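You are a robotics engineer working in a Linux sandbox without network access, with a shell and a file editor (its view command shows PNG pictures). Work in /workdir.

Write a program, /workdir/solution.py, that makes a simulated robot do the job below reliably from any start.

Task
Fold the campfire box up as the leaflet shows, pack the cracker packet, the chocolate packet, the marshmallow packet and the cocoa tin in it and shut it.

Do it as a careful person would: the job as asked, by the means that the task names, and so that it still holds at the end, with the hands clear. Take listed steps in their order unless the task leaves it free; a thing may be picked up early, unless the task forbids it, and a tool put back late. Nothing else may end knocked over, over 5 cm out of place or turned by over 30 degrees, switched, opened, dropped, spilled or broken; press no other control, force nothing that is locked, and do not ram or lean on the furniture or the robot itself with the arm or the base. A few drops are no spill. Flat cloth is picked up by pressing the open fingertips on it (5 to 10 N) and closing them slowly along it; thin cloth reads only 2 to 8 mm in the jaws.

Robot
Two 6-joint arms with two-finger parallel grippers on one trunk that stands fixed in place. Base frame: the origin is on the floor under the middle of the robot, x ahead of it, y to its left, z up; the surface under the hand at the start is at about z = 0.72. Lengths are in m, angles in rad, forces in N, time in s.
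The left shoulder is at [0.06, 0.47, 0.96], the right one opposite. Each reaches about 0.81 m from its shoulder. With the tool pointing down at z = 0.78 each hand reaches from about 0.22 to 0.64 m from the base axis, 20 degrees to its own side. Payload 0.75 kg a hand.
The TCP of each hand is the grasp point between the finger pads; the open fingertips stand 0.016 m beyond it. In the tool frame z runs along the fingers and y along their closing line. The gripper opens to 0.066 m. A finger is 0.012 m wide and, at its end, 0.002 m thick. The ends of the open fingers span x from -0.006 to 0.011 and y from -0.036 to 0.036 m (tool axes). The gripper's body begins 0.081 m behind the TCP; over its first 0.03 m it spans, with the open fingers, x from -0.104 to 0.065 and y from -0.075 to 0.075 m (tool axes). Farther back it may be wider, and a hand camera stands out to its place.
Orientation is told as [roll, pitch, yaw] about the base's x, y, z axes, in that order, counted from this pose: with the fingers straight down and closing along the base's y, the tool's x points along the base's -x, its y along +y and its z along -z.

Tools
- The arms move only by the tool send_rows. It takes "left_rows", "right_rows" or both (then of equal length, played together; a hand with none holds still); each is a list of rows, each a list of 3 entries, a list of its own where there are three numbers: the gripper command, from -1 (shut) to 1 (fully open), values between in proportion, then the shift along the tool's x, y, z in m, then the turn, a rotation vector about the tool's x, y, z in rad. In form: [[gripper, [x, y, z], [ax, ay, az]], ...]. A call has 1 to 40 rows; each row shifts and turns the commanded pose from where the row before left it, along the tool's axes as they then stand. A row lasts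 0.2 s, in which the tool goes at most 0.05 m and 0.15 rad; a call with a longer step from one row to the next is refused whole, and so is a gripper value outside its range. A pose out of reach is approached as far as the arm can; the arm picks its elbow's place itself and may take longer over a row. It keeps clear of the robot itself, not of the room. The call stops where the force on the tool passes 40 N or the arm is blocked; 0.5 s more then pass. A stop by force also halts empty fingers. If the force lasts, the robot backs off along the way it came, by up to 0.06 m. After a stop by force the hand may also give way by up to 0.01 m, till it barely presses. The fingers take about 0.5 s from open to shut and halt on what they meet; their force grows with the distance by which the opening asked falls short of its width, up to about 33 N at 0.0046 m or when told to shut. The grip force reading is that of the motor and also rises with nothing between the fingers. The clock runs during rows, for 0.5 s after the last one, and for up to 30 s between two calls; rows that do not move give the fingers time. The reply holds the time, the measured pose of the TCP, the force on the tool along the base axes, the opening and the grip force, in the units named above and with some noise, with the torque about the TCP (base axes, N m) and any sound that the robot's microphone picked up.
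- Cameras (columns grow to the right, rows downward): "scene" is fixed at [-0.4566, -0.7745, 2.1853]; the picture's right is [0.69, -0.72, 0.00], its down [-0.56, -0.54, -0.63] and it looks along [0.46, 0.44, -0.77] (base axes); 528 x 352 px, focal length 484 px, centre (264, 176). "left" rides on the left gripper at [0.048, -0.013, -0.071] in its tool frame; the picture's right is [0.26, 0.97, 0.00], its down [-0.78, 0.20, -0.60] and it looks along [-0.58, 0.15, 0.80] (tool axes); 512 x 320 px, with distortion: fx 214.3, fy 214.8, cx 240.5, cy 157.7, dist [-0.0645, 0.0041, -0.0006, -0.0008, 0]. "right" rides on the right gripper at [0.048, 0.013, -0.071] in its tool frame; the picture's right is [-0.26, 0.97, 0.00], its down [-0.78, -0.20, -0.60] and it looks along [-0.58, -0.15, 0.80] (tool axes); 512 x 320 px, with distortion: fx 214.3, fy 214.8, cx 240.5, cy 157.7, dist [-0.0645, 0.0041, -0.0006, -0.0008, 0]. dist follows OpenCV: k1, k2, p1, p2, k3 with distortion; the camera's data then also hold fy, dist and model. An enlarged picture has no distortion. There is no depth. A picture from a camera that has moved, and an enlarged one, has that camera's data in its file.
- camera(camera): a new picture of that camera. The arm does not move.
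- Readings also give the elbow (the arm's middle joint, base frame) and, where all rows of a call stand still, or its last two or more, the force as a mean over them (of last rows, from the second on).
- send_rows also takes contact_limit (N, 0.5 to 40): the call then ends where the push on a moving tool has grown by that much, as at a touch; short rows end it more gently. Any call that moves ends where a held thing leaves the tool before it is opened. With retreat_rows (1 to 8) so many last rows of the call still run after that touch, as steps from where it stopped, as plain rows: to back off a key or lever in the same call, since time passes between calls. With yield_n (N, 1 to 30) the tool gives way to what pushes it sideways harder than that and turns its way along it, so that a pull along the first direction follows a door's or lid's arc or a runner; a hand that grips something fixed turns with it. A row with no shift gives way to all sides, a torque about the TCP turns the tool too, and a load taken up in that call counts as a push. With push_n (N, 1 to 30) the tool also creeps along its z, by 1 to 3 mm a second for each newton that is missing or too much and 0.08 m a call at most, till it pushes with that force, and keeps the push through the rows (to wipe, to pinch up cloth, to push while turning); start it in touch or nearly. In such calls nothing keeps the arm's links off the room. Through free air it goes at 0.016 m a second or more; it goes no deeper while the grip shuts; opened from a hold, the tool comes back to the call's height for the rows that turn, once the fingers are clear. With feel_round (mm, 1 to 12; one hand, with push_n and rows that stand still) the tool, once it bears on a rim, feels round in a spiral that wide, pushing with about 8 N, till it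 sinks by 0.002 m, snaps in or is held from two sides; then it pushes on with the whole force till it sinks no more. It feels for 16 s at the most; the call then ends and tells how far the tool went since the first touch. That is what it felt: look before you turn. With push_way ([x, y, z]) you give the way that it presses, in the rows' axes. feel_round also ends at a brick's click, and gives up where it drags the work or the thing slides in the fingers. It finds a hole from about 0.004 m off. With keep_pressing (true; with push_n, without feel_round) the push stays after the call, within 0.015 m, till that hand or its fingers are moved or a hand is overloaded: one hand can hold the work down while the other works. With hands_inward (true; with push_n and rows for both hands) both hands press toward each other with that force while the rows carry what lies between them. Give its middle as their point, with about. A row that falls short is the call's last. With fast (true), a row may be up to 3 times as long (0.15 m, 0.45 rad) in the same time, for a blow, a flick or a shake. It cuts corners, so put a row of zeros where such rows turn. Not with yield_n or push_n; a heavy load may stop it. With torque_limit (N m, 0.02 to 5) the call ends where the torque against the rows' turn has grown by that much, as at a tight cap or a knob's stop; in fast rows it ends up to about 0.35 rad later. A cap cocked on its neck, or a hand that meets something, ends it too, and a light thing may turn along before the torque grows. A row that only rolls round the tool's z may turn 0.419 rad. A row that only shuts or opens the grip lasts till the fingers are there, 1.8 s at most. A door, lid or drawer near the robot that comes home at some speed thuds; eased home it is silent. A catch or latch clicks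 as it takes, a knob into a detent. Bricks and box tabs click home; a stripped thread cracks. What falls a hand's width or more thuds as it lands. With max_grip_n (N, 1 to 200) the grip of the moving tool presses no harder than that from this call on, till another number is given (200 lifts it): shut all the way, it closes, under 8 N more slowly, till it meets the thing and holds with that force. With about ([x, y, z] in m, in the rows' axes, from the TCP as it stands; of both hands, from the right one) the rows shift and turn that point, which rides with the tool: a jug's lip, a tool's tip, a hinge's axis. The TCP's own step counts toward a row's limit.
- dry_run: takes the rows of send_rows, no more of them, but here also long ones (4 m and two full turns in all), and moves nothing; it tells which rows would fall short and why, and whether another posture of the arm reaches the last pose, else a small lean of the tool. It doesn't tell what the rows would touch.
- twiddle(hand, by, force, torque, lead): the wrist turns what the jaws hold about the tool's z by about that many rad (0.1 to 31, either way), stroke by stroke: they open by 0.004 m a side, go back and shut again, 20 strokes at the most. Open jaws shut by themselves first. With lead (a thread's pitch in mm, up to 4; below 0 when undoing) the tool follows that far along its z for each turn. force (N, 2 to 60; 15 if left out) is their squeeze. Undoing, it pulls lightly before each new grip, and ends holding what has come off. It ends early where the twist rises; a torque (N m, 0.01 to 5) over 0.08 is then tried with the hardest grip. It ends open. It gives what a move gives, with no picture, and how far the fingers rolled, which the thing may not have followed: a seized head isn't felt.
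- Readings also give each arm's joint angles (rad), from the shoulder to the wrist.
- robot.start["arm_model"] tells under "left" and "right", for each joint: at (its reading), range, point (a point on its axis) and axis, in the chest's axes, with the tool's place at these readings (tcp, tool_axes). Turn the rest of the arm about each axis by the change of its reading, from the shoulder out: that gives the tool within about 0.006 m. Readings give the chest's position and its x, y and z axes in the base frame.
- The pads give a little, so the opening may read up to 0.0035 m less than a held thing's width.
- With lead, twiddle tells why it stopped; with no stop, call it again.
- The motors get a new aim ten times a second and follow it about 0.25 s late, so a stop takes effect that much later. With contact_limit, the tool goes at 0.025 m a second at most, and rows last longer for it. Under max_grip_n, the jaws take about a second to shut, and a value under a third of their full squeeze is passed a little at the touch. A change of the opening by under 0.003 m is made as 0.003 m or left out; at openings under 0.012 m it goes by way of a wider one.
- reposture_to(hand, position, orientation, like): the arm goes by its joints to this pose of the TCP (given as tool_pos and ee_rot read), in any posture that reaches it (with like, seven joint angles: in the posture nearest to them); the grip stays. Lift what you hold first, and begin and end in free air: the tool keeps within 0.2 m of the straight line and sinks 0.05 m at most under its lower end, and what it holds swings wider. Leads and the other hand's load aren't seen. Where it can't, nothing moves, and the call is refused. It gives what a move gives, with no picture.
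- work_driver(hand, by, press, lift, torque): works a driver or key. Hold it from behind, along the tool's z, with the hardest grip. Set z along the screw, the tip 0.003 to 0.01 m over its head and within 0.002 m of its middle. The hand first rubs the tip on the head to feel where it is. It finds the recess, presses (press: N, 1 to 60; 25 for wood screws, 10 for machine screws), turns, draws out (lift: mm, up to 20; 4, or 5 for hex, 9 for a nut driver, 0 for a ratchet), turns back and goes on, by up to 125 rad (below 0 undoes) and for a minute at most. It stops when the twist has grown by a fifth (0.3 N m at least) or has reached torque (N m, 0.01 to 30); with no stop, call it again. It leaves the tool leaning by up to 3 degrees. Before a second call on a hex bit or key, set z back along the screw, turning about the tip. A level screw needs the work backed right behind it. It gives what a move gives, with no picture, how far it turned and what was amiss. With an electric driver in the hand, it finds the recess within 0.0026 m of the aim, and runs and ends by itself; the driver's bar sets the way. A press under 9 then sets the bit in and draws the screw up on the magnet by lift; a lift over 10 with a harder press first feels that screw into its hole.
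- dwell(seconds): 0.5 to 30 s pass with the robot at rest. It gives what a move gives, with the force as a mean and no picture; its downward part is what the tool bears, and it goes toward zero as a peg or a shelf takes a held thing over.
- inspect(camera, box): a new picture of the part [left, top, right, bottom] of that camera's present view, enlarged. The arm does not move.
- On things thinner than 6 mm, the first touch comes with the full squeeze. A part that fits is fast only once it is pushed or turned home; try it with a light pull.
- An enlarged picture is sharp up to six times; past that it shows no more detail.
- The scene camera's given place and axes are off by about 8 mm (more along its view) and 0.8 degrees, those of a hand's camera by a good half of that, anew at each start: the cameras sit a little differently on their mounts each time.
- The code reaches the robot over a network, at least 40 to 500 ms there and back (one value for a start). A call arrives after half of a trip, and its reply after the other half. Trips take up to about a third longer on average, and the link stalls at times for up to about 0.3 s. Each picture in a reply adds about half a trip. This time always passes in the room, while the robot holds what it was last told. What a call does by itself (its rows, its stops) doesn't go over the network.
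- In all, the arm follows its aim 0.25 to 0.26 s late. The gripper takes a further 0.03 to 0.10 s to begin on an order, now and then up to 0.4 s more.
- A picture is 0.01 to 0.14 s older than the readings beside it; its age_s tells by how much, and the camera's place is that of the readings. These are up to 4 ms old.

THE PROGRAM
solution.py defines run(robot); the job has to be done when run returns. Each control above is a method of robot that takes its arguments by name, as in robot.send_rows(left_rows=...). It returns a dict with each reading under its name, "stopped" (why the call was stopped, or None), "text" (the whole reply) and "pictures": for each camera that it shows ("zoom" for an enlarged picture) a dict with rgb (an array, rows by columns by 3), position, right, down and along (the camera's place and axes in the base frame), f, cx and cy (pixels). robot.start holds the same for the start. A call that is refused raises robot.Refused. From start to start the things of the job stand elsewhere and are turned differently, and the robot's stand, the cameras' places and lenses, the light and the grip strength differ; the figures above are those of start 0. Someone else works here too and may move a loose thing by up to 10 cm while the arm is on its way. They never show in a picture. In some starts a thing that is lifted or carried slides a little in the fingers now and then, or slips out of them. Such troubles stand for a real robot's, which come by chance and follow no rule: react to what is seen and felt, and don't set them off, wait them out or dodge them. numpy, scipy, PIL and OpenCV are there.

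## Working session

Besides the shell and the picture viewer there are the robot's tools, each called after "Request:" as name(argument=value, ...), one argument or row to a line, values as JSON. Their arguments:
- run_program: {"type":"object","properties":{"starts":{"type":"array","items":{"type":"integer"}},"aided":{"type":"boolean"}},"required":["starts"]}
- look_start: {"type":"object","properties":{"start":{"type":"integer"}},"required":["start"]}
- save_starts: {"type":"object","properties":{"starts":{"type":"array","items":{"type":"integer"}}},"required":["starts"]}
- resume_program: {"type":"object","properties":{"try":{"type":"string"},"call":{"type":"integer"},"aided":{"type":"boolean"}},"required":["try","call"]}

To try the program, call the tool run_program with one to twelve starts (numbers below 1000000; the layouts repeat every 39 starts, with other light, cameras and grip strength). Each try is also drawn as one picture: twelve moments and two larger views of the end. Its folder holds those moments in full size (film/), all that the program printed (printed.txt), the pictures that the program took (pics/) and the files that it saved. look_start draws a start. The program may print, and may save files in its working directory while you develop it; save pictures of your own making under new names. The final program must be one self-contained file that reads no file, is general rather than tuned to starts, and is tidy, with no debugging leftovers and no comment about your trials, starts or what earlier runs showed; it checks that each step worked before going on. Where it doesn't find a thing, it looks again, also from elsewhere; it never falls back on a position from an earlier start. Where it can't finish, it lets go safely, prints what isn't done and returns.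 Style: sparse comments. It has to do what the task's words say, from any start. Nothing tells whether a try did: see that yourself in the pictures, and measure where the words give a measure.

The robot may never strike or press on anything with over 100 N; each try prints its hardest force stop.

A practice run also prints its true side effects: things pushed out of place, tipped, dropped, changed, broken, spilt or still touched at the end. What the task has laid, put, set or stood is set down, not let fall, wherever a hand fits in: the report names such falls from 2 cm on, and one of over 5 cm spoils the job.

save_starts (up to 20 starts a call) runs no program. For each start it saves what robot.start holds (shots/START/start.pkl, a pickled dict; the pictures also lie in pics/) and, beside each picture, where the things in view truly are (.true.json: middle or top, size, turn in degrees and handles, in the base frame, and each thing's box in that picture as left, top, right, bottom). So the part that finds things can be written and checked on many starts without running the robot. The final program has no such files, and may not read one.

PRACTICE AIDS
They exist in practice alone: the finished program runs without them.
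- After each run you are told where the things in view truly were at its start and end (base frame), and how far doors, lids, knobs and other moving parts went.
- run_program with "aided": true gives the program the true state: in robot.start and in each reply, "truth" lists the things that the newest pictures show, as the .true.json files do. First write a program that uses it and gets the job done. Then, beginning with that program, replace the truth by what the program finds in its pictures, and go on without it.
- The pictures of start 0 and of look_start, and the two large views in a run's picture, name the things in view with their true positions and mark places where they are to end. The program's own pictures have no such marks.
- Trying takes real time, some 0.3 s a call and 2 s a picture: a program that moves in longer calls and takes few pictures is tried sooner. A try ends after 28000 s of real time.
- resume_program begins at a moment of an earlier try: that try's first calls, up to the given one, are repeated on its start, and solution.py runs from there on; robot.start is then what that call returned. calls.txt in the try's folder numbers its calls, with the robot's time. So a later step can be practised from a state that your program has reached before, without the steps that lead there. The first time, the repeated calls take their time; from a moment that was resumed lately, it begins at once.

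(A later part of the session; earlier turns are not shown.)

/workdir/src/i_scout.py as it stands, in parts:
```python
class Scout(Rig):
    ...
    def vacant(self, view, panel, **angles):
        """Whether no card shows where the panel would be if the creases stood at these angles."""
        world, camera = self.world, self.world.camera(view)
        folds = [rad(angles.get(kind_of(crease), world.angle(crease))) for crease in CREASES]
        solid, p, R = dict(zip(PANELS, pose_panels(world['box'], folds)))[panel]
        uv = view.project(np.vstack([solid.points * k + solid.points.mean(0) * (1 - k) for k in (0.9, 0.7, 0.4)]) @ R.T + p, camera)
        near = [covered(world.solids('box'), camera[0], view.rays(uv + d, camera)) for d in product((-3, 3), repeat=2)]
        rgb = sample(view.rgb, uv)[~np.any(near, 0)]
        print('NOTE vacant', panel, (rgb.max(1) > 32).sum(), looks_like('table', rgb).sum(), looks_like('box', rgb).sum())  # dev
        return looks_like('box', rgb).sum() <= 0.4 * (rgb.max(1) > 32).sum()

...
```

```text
truly, parts that move: campfire box lid turns from 90 (shut) to 0 (open) degrees: 0 at the start, 0 to 20.1 on the way, 10.8 at the end; campfire box left lid wing turns from 90 (shut) to 0 (open) degrees: 0 at the start, 0 to 149.6 on the way, 88 at the end; campfire box lid flap turns from 90 (shut) to 0 (open) degrees: 0 at the start, 0 to 99.2 on the way, 48.7 at the end; campfire box back wall turns from 90 (shut) to 0 (open) degrees: -0 at the start, -0.6 to 90.6 on the way, 56.8 at the end; campfire box right lid wing turns from 90 (shut) to 0 (open) degrees: 0 at the start, 0 to 159 on the way, 95.3 at the end; campfire box left front ear turns from 90 (shut) to 0 (open) degrees: -0 at the start, -53.4 to 160.6 on the way, 89.6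 at the end; campfire box wall top turns from 90 (shut) to 0 (open) degrees: -0 at the start, -0 to 98.2 on the way, 94 at the end; campfire box front wall turns from 90 (shut) to 0 (open) degrees: -0 at the start, -0.1 to 90.6 on the way, 89.5 at the end

start 19: the program ran to its end; ended at 2464 s after 1311 calls; force stops 1, the hardest at 40 N; side effects: campfire on the floor; picture: runs/082_start19/film.png
truly, at the start (base frame, m): campfire box middle [0.457, -0.041, 0.721], turned 11.0 degrees; cracker packet middle [0.609, -0.427, 0.734], turned -152.0 degrees; campfire box inside top [0.457, -0.039, 0.723], turned 11.0 degrees; chocolate packet middle [0.325, -0.458, 0.729], turned 34.0 degrees; marshmallow packet middle [0.303, 0.42, 0.734], turned -171.0 degrees; cocoa tin middle [0.577, 0.347, 0.734], turned -69.0 degrees; campfire box left front ear middle [0.364, -0.173, 0.721], turned to -0.0 degrees (shut 90.0, open 0.0); campfire box lid middle [0.416, 0.174, 0.721], turned to 0.0 degrees (shut 90.0, open 0.0); campfire box back wall middle [0.436, 0.069, 0.721], turned to -0.0 degrees (shut 90.0, open 0.0); campfire box left lid wing middle [0.311, 0.157, 0.721], turned to 0.0 degrees (shut 90.0, open 0.0); campfire box left back ear middle [0.322, 0.046, 0.721], turned to 0.0 degrees (shut 90.0, open 0.0); campfire box wall top middle [0.484, -0.178, 0.721], turned to -0.0 degrees (shut 90.0, open 0.0); campfire box front wall middle [0.479, -0.15, 0.721], turned to -0.0 degrees (shut 90.0, open 0.0); campfire box inner wall middle [0.489, -0.206, 0.721], turned to -0.0 degrees (shut 90.0, open 0.0); campfire box left side middle [0.343, -0.063, 0.721], turned to 0.0 degrees (shut 90.0, open 0.0); campfire box right lid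 wing middle [0.52, 0.197, 0.721], turned to 0.0 degrees (shut 90.0, open 0.0)
truly, at the end (base frame, m): scrap tray middle [0.39, 0.94, 0.731], turned 0.0 degrees
truly, parts that move: campfire box left front ear turns from 90 (shut) to 0 (open) degrees: -0 at the start, -56.6 to 164 on the way, 89.6 at the end; campfire box lid turns from 90 (shut) to 0 (open) degrees: 0 at the start, -1.1 to 9.3 on the way, 3.7 at the end; campfire box back wall turns from 90 (shut) to 0 (open) degrees: -0 at the start, -0.7 to 91.5 on the way, 55.2 at the end; campfire box left lid wing turns from 90 (shut) to 0 (open) degrees: 0 at the start, 0 to 158.7 on the way, 94.9 at the end; campfire box left back ear turns from 90 (shut) to 0 (open) degrees: 0 at the start, -57 to 161.1 on the way, 87.3 at the end; campfire box wall top turns from 90 (shut) to 0 (open) degrees: -0 at the start, -0.1 to 97.9 on the way, 93.9 at the end; campfire box front wall turns from 90 (shut) to 0 (open) degrees: -0 at the start, -0.1 to 90.7 on the way, 89.5 at the end; campfire box inner wall turns from 90 (shut) to 0 (open) degrees: -0 at the start, -0.1 to 110.4 on the way, 85.7 at the end

start 20: the program ran to its end; ended at 2504 s after 1296 calls; force stops 0; side effects: none; picture: runs/082_start20/film.png
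truly, at the start (base frame, m): campfire box middle [0.46, -0.149, 0.721], turned 12.0 degrees; cracker packet middle [0.687, -0.315, 0.734], turned -157.0 degrees; campfire box inside top [0.459, -0.147, 0.723], turned 12.0 degrees; chocolate packet middle [0.37, -0.401, 0.729], turned 119.0 degrees; marshmallow packet middle [0.471, 0.347, 0.734], turned -118.0 degrees; cocoa tin middle [0.328, 0.217, 0.734], turned 98.0 degrees; campfire box left front ear middle [0.368, -0.283, 0.721], turned to -0.0 degrees (shut 90.0, open 0.0); campfire box wall top middle [0.488, -0.286, 0.721], turned to -0.0 degrees (shut 90.0, open 0.0); campfire box front wall middle [0.482, -0.258, 0.721], turned to -0.0 degrees (shut 90.0, open 0.0); campfire box inner wall middle [0.494, -0.314, 0.721], turned to -0.0 degrees (shut 90.0, open 0.0); campfire box left side middle [0.345, -0.173, 0.721], turned to 0.0 degrees (shut 90.0, open 0.0); campfire box left lid wing middle [0.31, 0.046, 0.721], turned to 0.0 degrees (shut 90.0, open 0.0); campfire box lid flap middle [0.395, 0.165, 0.721], turned to 0.0 degrees (shut 90.0, open 0.0); campfire box lid middle [0.415, 0.065, 0.721], turned to 0.0 degrees (shut 90.0, open 0.0); campfire box right front ear middle [0.596, -0.236, 0.721], turned to -0.0 degrees (shut 90.0, open 0.0); campfire box left back ear middle [0.323, -0.064, 0.721], turned to 0.0 degrees (shut 90.0, open 0.0)
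truly, at the end (base frame, m): campfire box middle [0.414, -0.278, 0.721], turned 22.0 degrees; cracker packet middle [0.398, -0.283, 0.737], turned -158.0 degrees; campfire box inside top [0.413, -0.277, 0.723], turned 22.0 degrees; chocolate packet middle [0.465, -0.32, 0.732], turned -158.0 degrees; marshmallow packet middle [0.387, -0.345, 0.737], turned -158.0 degrees; cocoa tin middle [0.482, -0.267, 0.737], turned 53.0 degrees; campfire box left lid wing middle [0.268, -0.147, 0.824], turned to 96.5 degrees (shut 90.0, open 0.0); campfire box lid flap middle [0.321, -0.051, 0.881], turned to 54.8 degrees (shut 90.0, open 0.0); campfire box lid middle [0.343, -0.105, 0.807], turned to 1.8 degrees (shut 90.0, open 0.0); campfire box left back ear middle [0.323, -0.224, 0.747], turned to 85.9 degrees (shut 90.0, open 0.0); campfire box left side middle [0.329, -0.313, 0.747], turned to 89.8 degrees (shut 90.0, open 0.0); campfire box back wall middle [0.374, -0.18, 0.737], turned to 39.3 degrees (shut 90.0, open 0.0); campfire box right lid wing middle [0.426, -0.082, 0.824], turned to 93.2 degrees (shut 90.0, open 0.0); scrap tray middle [0.39, 0.94, 0.731], turned 0.0 degrees; campfire box right back ear middle [0.441, -0.177, 0.747], turned to 89.7 degrees (shut 90.0, open 0.0)
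truly, parts that move: campfire box left front ear turns from 90 (shut) to 0 (open) degrees: -0 at the start, -68.5 to 158.2 on the way, 89.6 at the end; campfire box wall top turns from 90 (shut) to 0 (open) degrees: -0 at the start, -0 to 98.2 on the way, 94 at the end; campfire box front wall turns from 90 (shut) to 0 (open) degrees: -0 at the start, -0.1 to 90.6 on the way, 89.5 at the end; campfire box inner wall turns from 90 (shut) to 0 (open) degrees: -0 at the start, -0 to 109.4 on the way, 85.2 at the end; campfire box left side turns from 90 (shut) to 0 (open) degrees: 0 at the start, 0 to 159.3 on the way, 89.8 at the end; campfire box left lid wing turns from 90 (shut) to 0 (open) degrees: 0 at the start, 0 to 161.4 on the way, 96.5 at the end; campfire box lid flap turns from 90 (shut) to 0 (open) degrees: 0 at the start, 0 to 103.8 on the way, 54.8 at the end; campfire box lid turns from 90 (shut) to 0 (open) degrees: 0 at the start, -0.1 to 12.1 on the way, 1.8 at the end
```

```bash
cd /workdir; dev/st 082 | sed -E 's/(survey|make_room|raise_sides|tuck_ears|crease_lid) [0-9]+;//g'
```

```text
082_start1: lock_front 585;fill 1057;trouble shut Failed('the lid does not stay shut');trouble shut Stopped('stopped in row 3 (left hand): the force on the tool passed its limit at 42 N (the readin;trouble shut Failed('the lid does not stay shut');trouble shut Failed('cannot make out the lid');GAVE UP shut cannot make out the lid;
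082_start12: lock_front 718;trouble crease_lid Failed("cannot fold ('wing', 1)");fill 1718;trouble shut Stopped('stopped in row 3 (right hand): the force on the tool passed its limit at 46 N (the readi;trouble shut Failed('cannot make out the lid');trouble shut Failed('cannot make out the lid');trouble shut Failed('cannot make out the lid');GAVE UP shut cannot make out the lid;
082_start14: trouble lock_front Failed('the box has moved');trouble lock_front Failed('the box has moved');lock_front 762;fill 1377;trouble shut Failed('the lid does not stay shut');trouble shut Failed('the lid does not stay shut');trouble shut Failed('the lid does not stay shut');trouble shut Failed('no pose within reach');GAVE UP shut no pose within reach;
082_start15: trouble raise_sides Failed('no pose within reach');lock_front 875;fill 1283;trouble shut Failed('the lid does not stay shut');trouble shut Failed('the lid does not stay shut');trouble shut Failed('the lid does not stay shut');trouble shut Failed('no pose within reach');GAVE UP shut no pose within reach;
082_start16: lock_front 512;fill 1164;trouble shut Stopped('stopped in row 3 (right hand): the force on the tool passed its limit at 46 N (the readi;trouble shut Failed('the lid does not stay shut');trouble shut Failed('the lid does not stay shut');trouble shut Failed('the lid does not stay shut');GAVE UP shut the lid does not stay shut;
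082_start18: lock_front 530;fill 1010;trouble shut Failed('cannot make out the lid');trouble shut Failed('cannot make out the lid');trouble shut Failed('cannot make out the lid');trouble shut Failed('cannot make out the lid');GAVE UP shut cannot make out the lid;
082_start19: lock_front 734;fill 1126;trouble shut Failed('the lid does not stay shut');trouble shut Failed('cannot make out the lid');trouble shut Failed('cannot make out the lid');trouble shut Failed('cannot make out the lid');GAVE UP shut cannot make out the lid;
082_start20: lock_front 690;fill 1078;trouble shut Failed('the lid does not stay shut');trouble shut Failed('the lid does not stay shut');trouble shut Failed('the lid does not stay shut');trouble shut Failed('no pose within reach');GAVE UP shut no pose within reach;
082_start27: lock_front 579;fill 1216;trouble shut Failed('cannot make out the lid');trouble shut Failed('cannot make out the lid');trouble shut Failed('cannot make out the lid');trouble shut Failed('cannot make out the lid');GAVE UP shut cannot make out the lid;
082_start3: lock_front 813;fill 1251;shut 1323;
082_start38: lock_front 641;fill 1135;trouble shut Failed('the lid does not stay shut');trouble shut Failed('cannot make out the lid');trouble shut Failed('cannot find the box');trouble shut Failed('cannot find the box');GAVE UP shut cannot find the box;
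082_start9: lock_front 689;fill 1044;trouble shut Stopped('stopped in row 3 (right hand): the force on the tool passed its limit at 46 N (the readi;trouble shut Failed('cannot make out the lid');trouble shut Failed('cannot make out the lid');trouble shut Failed('cannot make out the lid');GAVE UP shut cannot make out the lid;
```

```bash
cd /workdir; F='s/ e\[[^]]*\]//g; s/ T[-0-9.]+//; s/ (ls|rs|lfe|rfe|fw|iw|wt|front|top|inner|lbe|rbe|lw|rw|lf)=[-0-9]+//g'; sed -n '/CHECKPOINT fill/,/NOTE trouble/p' runs/082_start20/out.txt | sed -E "$F" | cut -c1-150 | sed -n '9,50p'
```

```text
#1085 2138 travel:raise_lid l A[234.0 63.6 -32.2] B[262.8 45.5] o34.0 S0 F[1 -3 4] rlw=93 b[0 -3 -1]  
  VIEW 1086 left ok n37 0.97 flap=56 | rlw=93 b[0 -2 -0]
#1087 2140 raise_lid l A[215.8 33.8 -32.2] B[244.6 15.7] o34.0 S0 F[1 -3 4] rlw=93 b[0 -2 -0]  
#1088 grip A[227.5 25.2] B[229.3 24.0] o2.2 S15 Fz2 rlw=93 b[0 -2 -0]  
#1089 2150 raise_lid l A[166.0 159.4 6.0] B[168.2 159.7] o2.2 S13 F[-7 9 -2] l=6 rlw=93 b[-1 -1 1]  
#1090 2152 raise_lid l A[153.9 188.4 0.7] B[203.9 189.1] o50.0 S0 F[-1 1 -5] l=1 rlw=93 b[-1 -1 1]  
#1091 2157 travel:lay_lid l A[268.4 41.0 -44.0] B[268.4 41.0] o0.0 S16 F[0 -3 3] l=1 rlw=93 b[-1 -1 1]  
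#1092 2160 trace l A[201.0 10.4 -44.1] B[201.0 10.4] o0.0 S16 F[2 -3 4] l=1 llw=97 rlw=93 b[-1 -1 1]  
#1093 2161 trace l A[194.3 26.9 -43.9] B[194.3 26.9] o0.0 S16 F[-1 5 -5] l=1 llw=97 rlw=93 b[-1 -1 1]  
#1094 2162 trace l A[181.4 58.6 -44.0] B[181.4 58.6] o0.0 S16 F[0 5 -6] l=3 llw=97 rlw=93 b[-1 -1 1]  
#1095 2164 trace l A[161.7 91.3 -44.0] B[161.7 91.3] o0.0 S16 F[1 -0 -5] l=5 llw=97 rlw=93 b[-1 -1 1]  
#1096 2166 trace l A[138.1 120.4 -44.1] B[138.1 120.4] o0.0 S16 F[1 0 -4] l=8 llw=97 rlw=93 b[-1 -1 1]  
#1097 2168 trace l A[103.1 146.8 -43.9] B[103.1 146.8] o0.0 S16 F[-0 1 -4] l=11 llw=97 rlw=93 b[-1 -1 1]  
#1098 2170 trace l A[64.1 168.9 -43.7] B[64.1 168.9] o0.0 S16 F[2 -3 -2] l=12 llw=97 rlw=93 b[-1 -1 1]  
#1099 2171 trace l A[48.7 149.9 -49.8] B[71.2 123.3] o34.8 S0 F[-0 0 3] l=11 llw=97 rlw=93 b[-1 -1 1]  
#1100 2173 trace l A[39.7 118.8 -49.6] B[82.3 68.6] o65.9 S0 F[2 -3 3] bw=67 l=10 llw=97 rlw=93 b[-1 -1 1]  
#1101 2174 trace l A[30.8 95.7 -49.8] B[73.4 45.4] o65.9 S0 F[4 -4 4] bw=70 l=10 rlw=93 b[-1 -1 1]  
#1102 2176 trace l A[55.9 55.0 -50.0] B[55.9 55.0] o0.0 S23 F[-1 1 3] bw=60 l=8 rlw=93 b[-1 -1 1]  
#1103 2177 trace l A[57.6 17.5 -50.1] B[57.6 17.5] o0.0 S23 F[2 -4 5] bw=55 l=8 rlw=93 b[-1 -1 1]  
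#1104 2178 trace l A[40.3 20.1 -50.9] B[40.3 20.1] o0.0 S23 F[4 -3 4] bw=61 l=8 rlw=93 b[-1 -1 1]  
#1105 2179 trace l A[35.8 26.3 -50.7] B[35.8 26.3] o0.0 S23 F[0 1 -6] bw=63 l=8 rlw=93 b[-1 -1 1]  
#1106 2180 trace l A[30.2 33.5 -50.7] B[30.2 33.5] o0.0 S22 F[0 1 -6] bw=66 l=9 rlw=93 b[-1 -1 1]  
#1107 2181 trace l A[21.4 40.3 -50.7] B[21.4 40.3] o0.0 S23 F[1 -1 -6] bw=69 l=9 rlw=93 b[-1 -1 1]  
#1108 2182 trace l A[14.1 44.1 -50.5] B[14.1 44.1] o0.0 S23 F[3 -2 -0] bw=76 l=4 rlw=93 b[-1 -1 1]  
#1109 2184 trace l A[5.6 45.0 -50.2] B[5.6 45.0] o0.0 S23 F[7 -4 4] bw=87 l=4 rlw=93 b[-1 -1 1]  
#1110 2185 trace l A[3.9 47.2 -44.3] B[3.9 47.2] o0.0 S23 F[2 0 -1] bw=90 l=4 rlw=93 b[-1 -1 1]  
#1111 2186 trace l A[0.3 55.0 -43.3] B[15.3 40.8] o20.7 S0 F[10 -1 -8] bw=91 l=3 rlw=93 b[3 -2 -0 t2]  
#1112 2187 trace l A[-38.2 86.5 -44.3] B[-6.9 56.0] o43.7 S0 F[0 1 -5] bw=81 l=6 b[1 -53 1]  
#1113 2188 trace l A[-48.2 98.4 -44.4] B[-1.4 52.6] o65.5 S0 F[2 -2 -2] bw=84 l=6 b[1 -59 1]  
#1114 2189 trace l A[-37.8 86.2 -44.1] B[9.3 40.6] o65.5 S0 F[0 1 1] bw=77 l=6 b[2 -59 1]  
#1115 2190 trace l A[-38.8 79.1 -43.7] B[8.5 33.9] o65.5 S0 F[5 -3 4] bw=77 l=6 b[2 -59 1]  
#1116 2191 trace l A[-43.1 77.6 -43.7] B[4.2 32.3] o65.5 S0 F[5 -4 4] bw=75 l=6 b[1 -67 1]  
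#1117 2192 trace r[-1 -83 53] F[6 4 -5] o0 bw=72 l=5 b[2 -73 1]  
#1118 2193 trace r[-1 -83 59] F[4 4 -6] o0 bw=72 l=5 b[2 -73 1]  
#1119 2194 trace r[1 -91 65] F[7 4 -6] o0 bw=72 l=5 b[2 -73 1]  
#1120 2196 trace r[-1 -117 70] F[6 4 -5] o0 bw=72 l=5 rlw=93 b[2 -73 1]  
#1121 2197 lay_lid r[0 -157 85] F[7 3 -5] o40 bw=71 l=5 rlw=93 b[2 -73 1]  
#1122 2198 trace l A[-41.7 75.8 -44.1] B[5.3 30.2] o65.5 S0 F[4 -5 3] bw=68 l=5 rlw=93 b[2 -74 1]  
#1123 2198 trace l A[-41.1 72.7 -43.8] B[6.2 27.3] o65.5 S0 F[3 -2 4] bw=68 l=5 rlw=93 b[2 -74 1]  
#1124 2199 trace l A[-44.8 73.0 -44.0] B[2.4 27.5] o65.5 S0 F[3 -0 2] bw=68 l=5 rlw=93 b[1 -77 1]  
  VIEW 1125 right ok n33 0.70 back=89 lid=66 flap=57 | bw=68 l=5 rlw=93 b[-3 -92 -2]
#1126 2201 trace l A[-42.5 72.7 -44.1] B[4.9 26.8] o65.9 S0 F[-4 6 -6] bw=61 l=5 rlw=93 b[-3 -92 -2]  
```

```bash
cd /workdir; F='s/ e\[[^]]*\]//g; s/ T[-0-9.]+//; s/ (ls|rs|lfe|rfe|fw|iw|wt|front|top|inner|lbe|rbe|lw|rw|lf|llw|rlw)=[-0-9]+//g; s/ trace//; s/ S[0-9]+//'; for s in 3 38; do echo == $s; sed -n '/CHECKPOINT fill/,/NOTE trouble/p' runs/082_start$s/out.txt | sed -E "$F" | cut -c1-120 | sed -n '21,42p'; done
```

```text
== 3
#1270 2300 r A[102.9 147.4 -43.8] B[102.9 147.4] o0.0 F[1 -0 -5] l=28 b[-6 1 -1]  
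#1271 2302 r A[65.3 167.0 -43.7] B[65.3 167.0] o0.0 F[1 0 -5] l=30 b[-6 1 -1]  
#1272 2303 r A[47.9 151.7 -49.9] B[70.5 124.9] o35.0 F[0 -1 3] l=31 b[-6 1 -1]  
#1273 2305 r A[38.0 121.2 -50.1] B[80.2 70.7] o65.8 F[0 -2 3] bw=56 l=29 b[-6 1 -1]  
#1274 2306 r A[33.0 94.2 -50.1] B[75.2 43.7] o65.8 F[5 4 4] bw=58 l=28 b[-6 1 -1]  
#1275 2308 r A[56.6 55.3 -49.9] B[56.6 55.3] o0.0 F[2 5 5] bw=49 l=23 b[-6 1 -1]  
#1276 2310 r A[58.0 16.5 -49.9] B[58.0 16.5] o0.0 F[3 4 4] bw=45 l=22 b[-6 1 -1]  
#1277 2310 r A[38.2 19.3 -50.8] B[38.2 19.3] o0.0 F[3 5 4] bw=50 l=24 b[-6 1 -1]  
#1278 2311 r A[37.3 26.1 -50.7] B[37.3 26.1] o0.0 F[-1 -6 -7] bw=51 l=24 b[-6 1 -1]  
#1279 2312 r A[30.1 34.8 -50.8] B[30.1 34.8] o0.0 F[1 -0 -5] bw=55 l=24 b[-6 1 -1]  
#1280 2313 r A[23.8 38.2 -50.5] B[23.8 38.2] o0.0 F[3 2 -6] bw=61 l=20 b[-6 1 -1]  
#1281 2314 r A[13.9 42.2 -50.1] B[13.9 42.2] o0.0 F[3 1 -2] bw=74 l=14 b[-6 1 -1]  
#1282 2315 r A[4.2 46.3 -50.2] B[4.2 46.3] o0.0 F[3 1 -1] bw=88 l=14 b[-6 1 -1]  
#1283 2316 r A[2.1 49.6 -44.3] B[2.1 49.6] o0.0 F[3 -1 0] bw=90 l=14 b[-6 1 -1]  
#1284 2317 r A[-3.8 63.7 -43.9] B[11.6 48.9] o21.4 F[6 -1 -5] bw=91 l=24 b[-7 1 -0]  
#1285 2318 r A[-29.2 83.8 -44.1] B[2.3 53.2] o43.9 F[4 -1 -4] bw=91 l=43 b[-7 0 -0]  
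#1286 2319 r A[-46.4 95.4 -44.4] B[0.7 49.2] o66.0 F[3 -1 -4] bw=91 l=47 b[-7 0 -0]  
#1287 2320 r A[-45.9 92.4 -44.6] B[1.1 46.0] o66.0 F[0 1 6] bw=91 l=49 b[-7 0 -0]  
#1288 2321 r A[-44.5 83.1 -44.8] B[2.4 36.7] o66.0 F[-1 -0 5] bw=90 l=56 b[-7 0 -0]  
#1289 2322 r A[-43.8 78.7 -44.9] B[2.9 32.1] o66.0 F[-1 -0 5] bw=90 l=59 b[-7 0 -0]  
#1290 2323 l[-4 -85 55] F[-7 6 -4] o0 bw=90 l=59 b[-7 0 -0]  
#1291 2324 l[-0 -85 58] F[-6 5 -5] o0 bw=90 l=60 b[-7 0 -0]  
== 38
#1154 2235 r A[103.6 147.6 -43.7] B[103.6 147.6] o0.0 F[1 -1 -5] l=8 b[-6 -5 0]  
#1155 2236 r A[64.6 169.1 -43.8] B[64.6 169.1] o0.0 F[2 2 -3] l=10 b[-6 -5 0]  
#1156 2238 r A[48.3 150.0 -49.5] B[71.0 123.4] o35.0 F[1 -1 2] l=8 b[-6 -5 0]  
#1157 2240 r A[38.2 118.4 -49.9] B[80.6 68.2] o65.7 F[1 -1 3] bw=70 l=7 b[-6 -5 0]  
#1158 2241 r A[31.8 93.4 -49.8] B[74.2 43.2] o65.7 F[5 5 5] bw=70 l=7 b[-6 -5 0]  
#1159 2242 r A[55.8 56.1 -49.8] B[55.8 56.1] o0.0 F[0 -1 3] bw=63 l=6 b[-6 -5 0]  
#1160 2244 r A[58.3 17.6 -49.9] B[58.3 17.6] o0.0 F[2 4 4] bw=57 l=5 b[-6 -5 0]  
#1161 2245 r A[39.5 19.3 -50.5] B[39.5 19.3] o0.0 F[4 4 4] bw=63 l=5 b[-6 -5 0]  
#1162 2246 r A[34.3 26.8 -50.4] B[34.3 26.8] o0.0 F[-2 -5 -6] bw=66 l=6 b[-6 -5 0]  
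#1163 2247 r A[29.5 34.5 -50.5] B[29.5 34.5] o0.0 F[0 -2 -6] bw=68 l=6 b[-6 -5 0]  
#1164 2248 r A[21.9 39.6 -50.3] B[21.9 39.6] o0.0 F[1 -0 -5] bw=71 l=7 b[-6 -5 0]  
#1165 2249 r A[14.5 43.7 -50.4] B[14.5 43.7] o0.0 F[3 2 -0] bw=76 l=4 b[-6 -5 0]  
#1166 2250 r A[5.7 44.1 -50.1] B[5.7 44.1] o0.0 F[6 5 4] bw=87 l=1 b[-6 -5 0]  
#1167 2251 r A[5.1 46.5 -44.2] B[5.1 46.5] o0.0 F[3 -0 -6] bw=89 l=1 b[-6 -5 0]  
#1168 2252 r A[1.4 54.9 -42.7] B[16.4 41.1] o20.3 F[10 1 -9] bw=91 b[-9 -5 1 t2]  
#1169 2253 r A[-10.0 79.4 -43.0] B[20.9 50.6] o42.2 F[18 3 -3] bw=91 b[-19 -8 2 t11]  
#1170 2254 r A[-21.7 99.2 -43.7] B[24.6 55.0] o64.0 F[14 -8 -0] bw=91 b[-23 -11 3 t18]  
#1171 2255 r A[-17.6 89.9 -43.5] B[28.7 46.0] o63.8 F[21 -0 12] bw=91 b[-24 -11 3 t15]  
#1172 2256 r A[-13.7 76.7 -43.0] B[32.7 33.4] o63.6 F[24 5 10] bw=91 b[-25 -13 4 t10]  
#1173 2256 r A[-13.5 75.2 -43.0] B[32.9 32.0] o63.5 F[25 6 8] bw=91 b[-26 -13 4 t9]  
#1174 2258 l[1 -80 57] F[-4 3 -5] o0 bw=70 l=1 b[-13 -88 -8]  
#1175 2259 l[-0 -85 58] F[-6 3 -6] o0 bw=70 l=1 b[-13 -88 -8]  
```

```bash
cd /workdir; for s in 38 18 19 27 12 9 1; do echo == $s; sed -n '/CHECKPOINT fill/,$p' runs/082_start$s/out.txt | python3 -c "
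import sys,re
last=None
n=0
for l in sys.stdin:
    if 'NOTE trouble' in l: print('   ',l[13:70].strip()); last=None; n+=1; continue
    m=re.search(r' b\[(-?\d+) (-?\d+) (-?\d+)( t\d+)?\]',l)
    if not m: continue
    v=(int(m[1]),int(m[2]),int((m[4] or ' t0')[2:]))
    if last and max(abs(a-b) for a,b in zip(v,last))>22 and n<2: print(' '.join(l.split()[:7])[:60],m[0])
    last=v
" | head -9; done
```

```text
== 38
#1174 2258 trace l[1 -80 57] e[1.2  b[-13 -88 -8]
VIEW 1207 scene ok n293 0.99 front=90  b[-4 -6 0]
    shut Failed('the lid does not stay shut')
#1241 2361 trace l[1 -82 56] e[1.5  b[25 -69 7 t9]
#1269 2389 withdraw r A[-19.8 90.5 -43.5]  b[12 -40 12 t14]
#1273 2411 travel:park r[12 677 212] e[1.6  b[-10 638 6 t73]
    shut Failed('cannot make out the lid')
    shut Failed('cannot find the box')
    shut Failed('cannot find the box')
== 18
#1044 2090 trace l A[-38.0 83.6 -43.6]  b[-10 -58 -4 t6]
#1077 2125 withdraw l A[-19.1 86.9 -43.4]  b[-10 -42 -11 t8]
#1080 2142 travel:park l[-88 595 211] e[1.1  b[-42 538 15 t51]
    shut Failed('cannot make out the lid')
#1088 2173 travel:locate l[-144 194 279] e[-1.8  b[-13 618 -21 t81]
VIEW 1089 left ok n84 0.93 front=90  b[-69 69 159 t81]
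    shut Failed('cannot make out the lid')
    shut Failed('cannot make out the lid')
    shut Failed('cannot make out the lid')
== 19
#1165 2180 trace r[12 -94 56] e[11.9  b[22 -37 3]
#1166 2181 trace r[-8 -74 58] e[-0.1  b[14 -61 9]
VIEW 1198 scene ok n273 1.00 front=90  b[10 5 1]
    shut Failed('the lid does not stay shut')
#1232 2283 trace r[1 -83 58] e[0.9  b[-21 -62 -6 t8]
#1260 2311 withdraw l A[-16.4 85.3 -44.1]  b[-13 -28 -14 t12]
#1263 2329 travel:park l[-36 674 206] e[0.8  b[-20 632 -2 t66]
    shut Failed('cannot make out the lid')
    shut Failed('cannot make out the lid')
== 27
#1251 2680 trace r A[-55.4 95.4 -43.4]  b[9 -46 3 t15]
#1283 2722 withdraw r A[-16.7 87.5 -43.7]  b[1 -28 8 t13]
#1287 2744 travel:park r[334 210 229] e[-0.1  b[127 37 -5]
    shut Failed('cannot make out the lid')
VIEW 1304 left ok n48 1.00 front=90  b[0 -5 90]
    shut Failed('cannot make out the lid')
    shut Failed('cannot make out the lid')
    shut Failed('cannot make out the lid')
== 12
    shut Stopped('stopped in row 3 (right hand): the force on
#1760 3341 travel:park l[-325 211 232] e[0.6  b[-124 73 2]
VIEW 1782 left ok n42 0.91 front=90  b[112 -46 89]
    shut Failed('cannot make out the lid')
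    shut Failed('cannot make out the lid')
    shut Failed('cannot make out the lid')
== 9
    shut Stopped('stopped in row 3 (right hand): the force on
#1086 2042 travel:park l[-324 210 230] e[0.1  b[-14 -20 17]
VIEW 1093 right ok n125 0.89 front=90  b[3 4 1]
    shut Failed('cannot make out the lid')
    shut Failed('cannot make out the lid')
    shut Failed('cannot make out the lid')
== 1
#1096 2091 trace r[1 -82 56] e[1.0  b[5 -93 10]
VIEW 1129 scene ok n312 0.98 front=90  b[3 4 1]
    shut Failed('the lid does not stay shut')
    shut Stopped('stopped in row 3 (left hand): the force on
    shut Failed('the lid does not stay shut')
    shut Failed('cannot make out the lid')
```

```bash
cd /workdir; for r in 081_start5 081_start6 081_start7 082_start3; do grep -E "VIEW.*back=89" runs/$r/out.txt | head -1 | cut -c1-40; done; python dev/passes.py 082 2>&1 | cut -c1-260 | head -40
```

```text
082_start1
   77 l -3.5/22/0.65 -2.6/16/0.45 -2.4/20/-0.76 | heel -11.5 > -12.1 | rs 0 > 43 > 21 
   99 l -0.0/21/-0.74 | heel -15.0 > -15.5 | rs 21 > 67 > 34 
   119 l -0.3/21/-0.72 | heel -19.3 > -19.0 | rs 34 > 127 > 69 
   171 r -3.7/28/1.01 -3.1/23/0.57 -2.4/21/-0.86 | heel -11.9 > -12.5 | rs 69 > 69 > 69 
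   187 r -3.8/30/1.08 -3.1/24/0.60 -2.4/22/-0.82 | heel -11.1 > -11.6 | rs 69 > 69 > 69 
   203 r -3.7/30/1.00 -3.0/24/0.64 -2.5/23/-0.89 | heel -10.8 > -10.7 | ls 0 > 42 > 20 
   227 r -0.4/25/-0.76 -0.4/20/-0.59 | heel -15.4 > -15.5 | ls 20 > 69 > 35 
   248 r -0.4/26/-0.64 -0.4/20/-0.67 | heel -21.4 > -20.8 | ls 35 > 129 > 73  grip:held
   289 r -0.5/28/-0.78 -0.5/23/-0.93 | heel -47.7 > -47.6 | ls 73 > 134 > 77  grip:held
   324 r -0.3/25/-0.59 -0.3/21/-0.88 | heel -50.9 > -50.7 | ls 77 > 139 > 79  grip:held
   357 r -0.2/27/-0.95 -0.2/24/-0.97 | heel -52.1 > -51.6 | ls 79 > 150 > 94 
   385 r 0.3/26/-0.99 -0.1/22/-0.43 | heel -39.4 > -38.5 | rs 68 > 145 > 89 
   467 r -3.8/22/0.85 -2.9/19/0.41 -2.3/18/-0.02 -1.9/21/-0.87 | heel -7.0 > -7.7 | wt 0 > 14 > 0 
   488 r -3.7/24/1.04 -3.1/22/0.48 -2.5/18/0.38 -1.9/18/-0.77 | heel -7.7 > -7.5 | wt 0 > 12 > 0 
   589 l -3.7/21/0.70 -3.0/18/0.53 -2.3/18/-0.78 | heel -19.4 > -19.4 | lf 0 > 51 > 26 
   611 l -0.3/18/-0.51 | heel -23.7 > -21.8 | lf 26 > 58 > 30 
   638 l -0.1/23/-0.85 -0.2/19/-0.66 | heel -24.5 > -24.1 | lf 30 > 60 > 30 
   675 l -0.1/21/-0.54 | heel -25.6 > -23.9 | lf 30 > 76 > 41 
   700 l -0.2/24/-0.91 -0.2/17/-0.67 | heel -30.9 > -31.1 | lf 41 > 104 > 56 
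   725 l -4.0/26/0.89 -3.6/19/0.43 -2.7/19/0.42 -2.0/23/-1.01 | heel -21.4 > -21.9 | llw 0 > 42 > 21 
   746 l -0.4/24/-0.67 -0.3/21/-0.78 | heel -25.2 > -23.5 | llw 21 > 71 > 38 
   774 l -0.3/26/-0.98 -0.2/21/-0.90 | heel -32.8 > -32.6 | llw 38 > 157 > 94 
   822 l -3.2/18/0.92 -2.8/18/0.34 -2.3/20/-0.97 | heel -17.7 > -20.9 | rlw 0 > 51 > 26 
   844 l 0.3/20/-0.54 | heel -20.9 > -19.3 | rlw 26 > 75 > 36  grip:held
   868 l -0.2/23/-0.76 | heel -31.1 > -29.7 | rlw 36 > 84 > 40 
   903 l -0.2/23/-0.57 -0.4/20/-0.79 | heel -29.7 > -29.8 | rlw 40 > 91 > 49  grip:held
   923 l -0.1/22/-0.93 | heel -34.2 > -32.5 | rlw 49 > 156 > 94 
082_start12
   78 l -3.3/21/0.46 -2.6/18/0.29 -2.3/19/-0.91 | heel -11.3 > -13.3 | rs 0 > 43 > 21 
   100 l -0.0/20/-0.50 | heel -14.1 > -14.3 | rs 21 > 66 > 33 
   131 l 0.1/22/-0.85 | heel -16.9 > -16.7 | rs 33 > 54 > 33  grip:other
   153 l -0.1/20/-0.43 | heel -16.1 > -14.9 | rs 33 > 47 > 34  grip:other
   178 l 0.0/18/-0.47 | heel -15.6 > -16.1 | rs 33 > 95 > 50  grip:held
   221 r 0.0/23/-0.53 0.0/21/-0.62 | heel -27.8 > -27.1 | rs 50 > 136 > 74 
   250 r -3.7/23/0.51 -2.8/21/0.47 -2.6/19/-0.52 | heel -12.4 > -14.3 | ls 0 > 43 > 21 
   270 r -0.3/24/-0.72 -0.3/20/-0.55 | heel -16.6 > -16.3 | ls 21 > 71 > 36 
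   297 r -0.4/23/-0.57 -0.4/20/-0.84 | heel -20.9 > -20.3 | ls 36 > 93 > 44 
   349 r -0.3/23/-0.71 -0.3/19/-0.89 | heel -23.1 > -22.8 | ls 35 > 137 > 74 
   378 r -0.4/27/-0.94 -0.4/22/-0.66 | heel -50.1 > -48.9 | ls 74 > 78 > 74  grip:held
```

```bash
cd /workdir; grep -h "NOTE vacant" runs/082_*/out.txt | sed -E "s/NOTE vacant //; s/[(')]//g; s/ ear,//" | tr '\n' ';' | cut -c1-1900; echo; grep -c BAD runs/082_*/out.txt | tr '\n' ' '; echo; grep -B3 "NOTE trouble" runs/082_start14/out.txt | head -9 | cut -c1-170;  grep -B3 "NOTE trouble" runs/082_start15/out.txt | head -4 | cut -c1-170
```

```text
front -1 161 161 0;front 1 154 154 0;back -1 173 173 0;back 1 168 168 0;front 296 157 102;front -1 163 163 0;front 1 164 164 0;back -1 174 174 0;back 1 171 171 0;front 331 179 123;front -1 164 164 0;front 1 163 163 0;back -1 174 174 0;back 1 168 168 0;front 326 139 147;front 326 139 147;front 328 328 0;front 329 0 298;front 329 0 298;front 323 323 0;front 309 309 0;front 317 317 0;front 318 318 0;front -1 163 163 0;front 1 162 162 0;back -1 174 174 0;back 1 169 169 0;front 298 274 3;front -1 162 162 0;front 1 138 138 0;back -1 168 168 0;back 1 161 161 0;front 309 222 74;front -1 163 163 0;front 1 157 157 0;back -1 170 170 0;back 1 165 165 0;front 296 296 0;front -1 158 158 0;front 1 143 143 0;back -1 172 172 0;back 1 164 164 0;front 298 249 31;front 296 296 0;front 297 297 0;front 296 296 0;front 296 296 0;front -1 167 167 0;front 1 157 157 0;back -1 172 172 0;back 1 166 166 0;front 326 236 82;front -1 157 157 0;front 1 163 163 0;back -1 165 165 0;back 1 169 169 0;front 298 220 62;front -1 156 156 0;front 1 157 157 0;back -1 167 167 0;back 1 177 177 0;front 298 247 27;front -1 157 149 0;front 1 164 164 0;back -1 171 171 0;back 1 172 172 0;front 298 233 39;front -1 161 161 0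;front 1 148 148 0;back -1 174 174 0;back 1 165 165 0;front 298 173 87;

runs/082_start1/out.txt:39 runs/082_start12/out.txt:81 runs/082_start14/out.txt:46 runs/082_start15/out.txt:55 runs/082_start16/out.txt:40 runs/082_start18/out.txt:50 runs/082_start19/out.txt:50 runs/082_start20/out.txt:23 runs/082_start27/out.txt:63 runs/082_start3/out.txt:17 runs/082_start38/out.txt:59 runs/082_start9/out.txt:43 
  VIEW 604 right BAD n37 0.67 front=90 top=82 inner=98 ls=89 lfe=90 lbe=90 rs=86 rfe=91 rbe=90 | fw=52 iw=60 lbe=83 lfe=88 ls=90 rbe=90 rfe=87 rs=86 wt=52 b[7 19 -1]
  VIEW 604 right BAD n36 0.64 front=90 top=82 inner=98 ls=89 lfe=90 lbe=90 rs=86 rfe=91 rbe=90 | fw=52 iw=60 lbe=83 lfe=88 ls=90 rbe=90 rfe=87 rs=86 wt=52 b[7 19 -1]
  VIEW 605 scene ok n126 0.95 front=90 top=82 inner=98 ls=89 lfe=90 lbe=90 rs=85 rfe=91 rbe=87 | fw=52 iw=60 lbe=83 lfe=88 ls=90 rbe=90 rfe=87 rs=86 wt=52 b[4 4 -1]
NOTE trouble lock_front Failed('the box has moved')
--
#674 1431 travel:latch r[2 -81 69] e[2.3 0.7 0.9] F[-1 -1 1] o0 fw=90 iw=108 lbe=83 lfe=90 ls=90 rbe=90 rfe=90 rs=88 wt=70 b[24 -4 0]  
  VIEW 675 right BAD n29 0.59 front=90 top=82 inner=98 ls=89 lfe=90 lbe=90 rs=85 rfe=91 rbe=88 | fw=90 iw=108 lbe=83 lfe=90 ls=90 rbe=90 rfe=90 rs=88 wt=70 b[24 -4 0]
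  VIEW 675 right ok n53 0.96 front=90 top=82 inner=98 ls=89 lfe=90 lbe=90 rs=85 rfe=91 rbe=87 | fw=90 iw=108 lbe=83 lfe=90 ls=90 rbe=90 rfe=90 rs=88 wt=70 b[4 -2 0]
NOTE trouble lock_front Failed('the box has moved')
  VIEW 386 right BAD n7 0.08 ls=41 | ls=36 b[135 67 17]
  VIEW 386 right BAD n15 0.16 ls=41 | ls=36 b[135 67 17]
  VIEW 386 right ok n77 1.00 ls=41 | ls=36 b[11 5 2]
NOTE trouble raise_sides Failed('no pose within reach')
```

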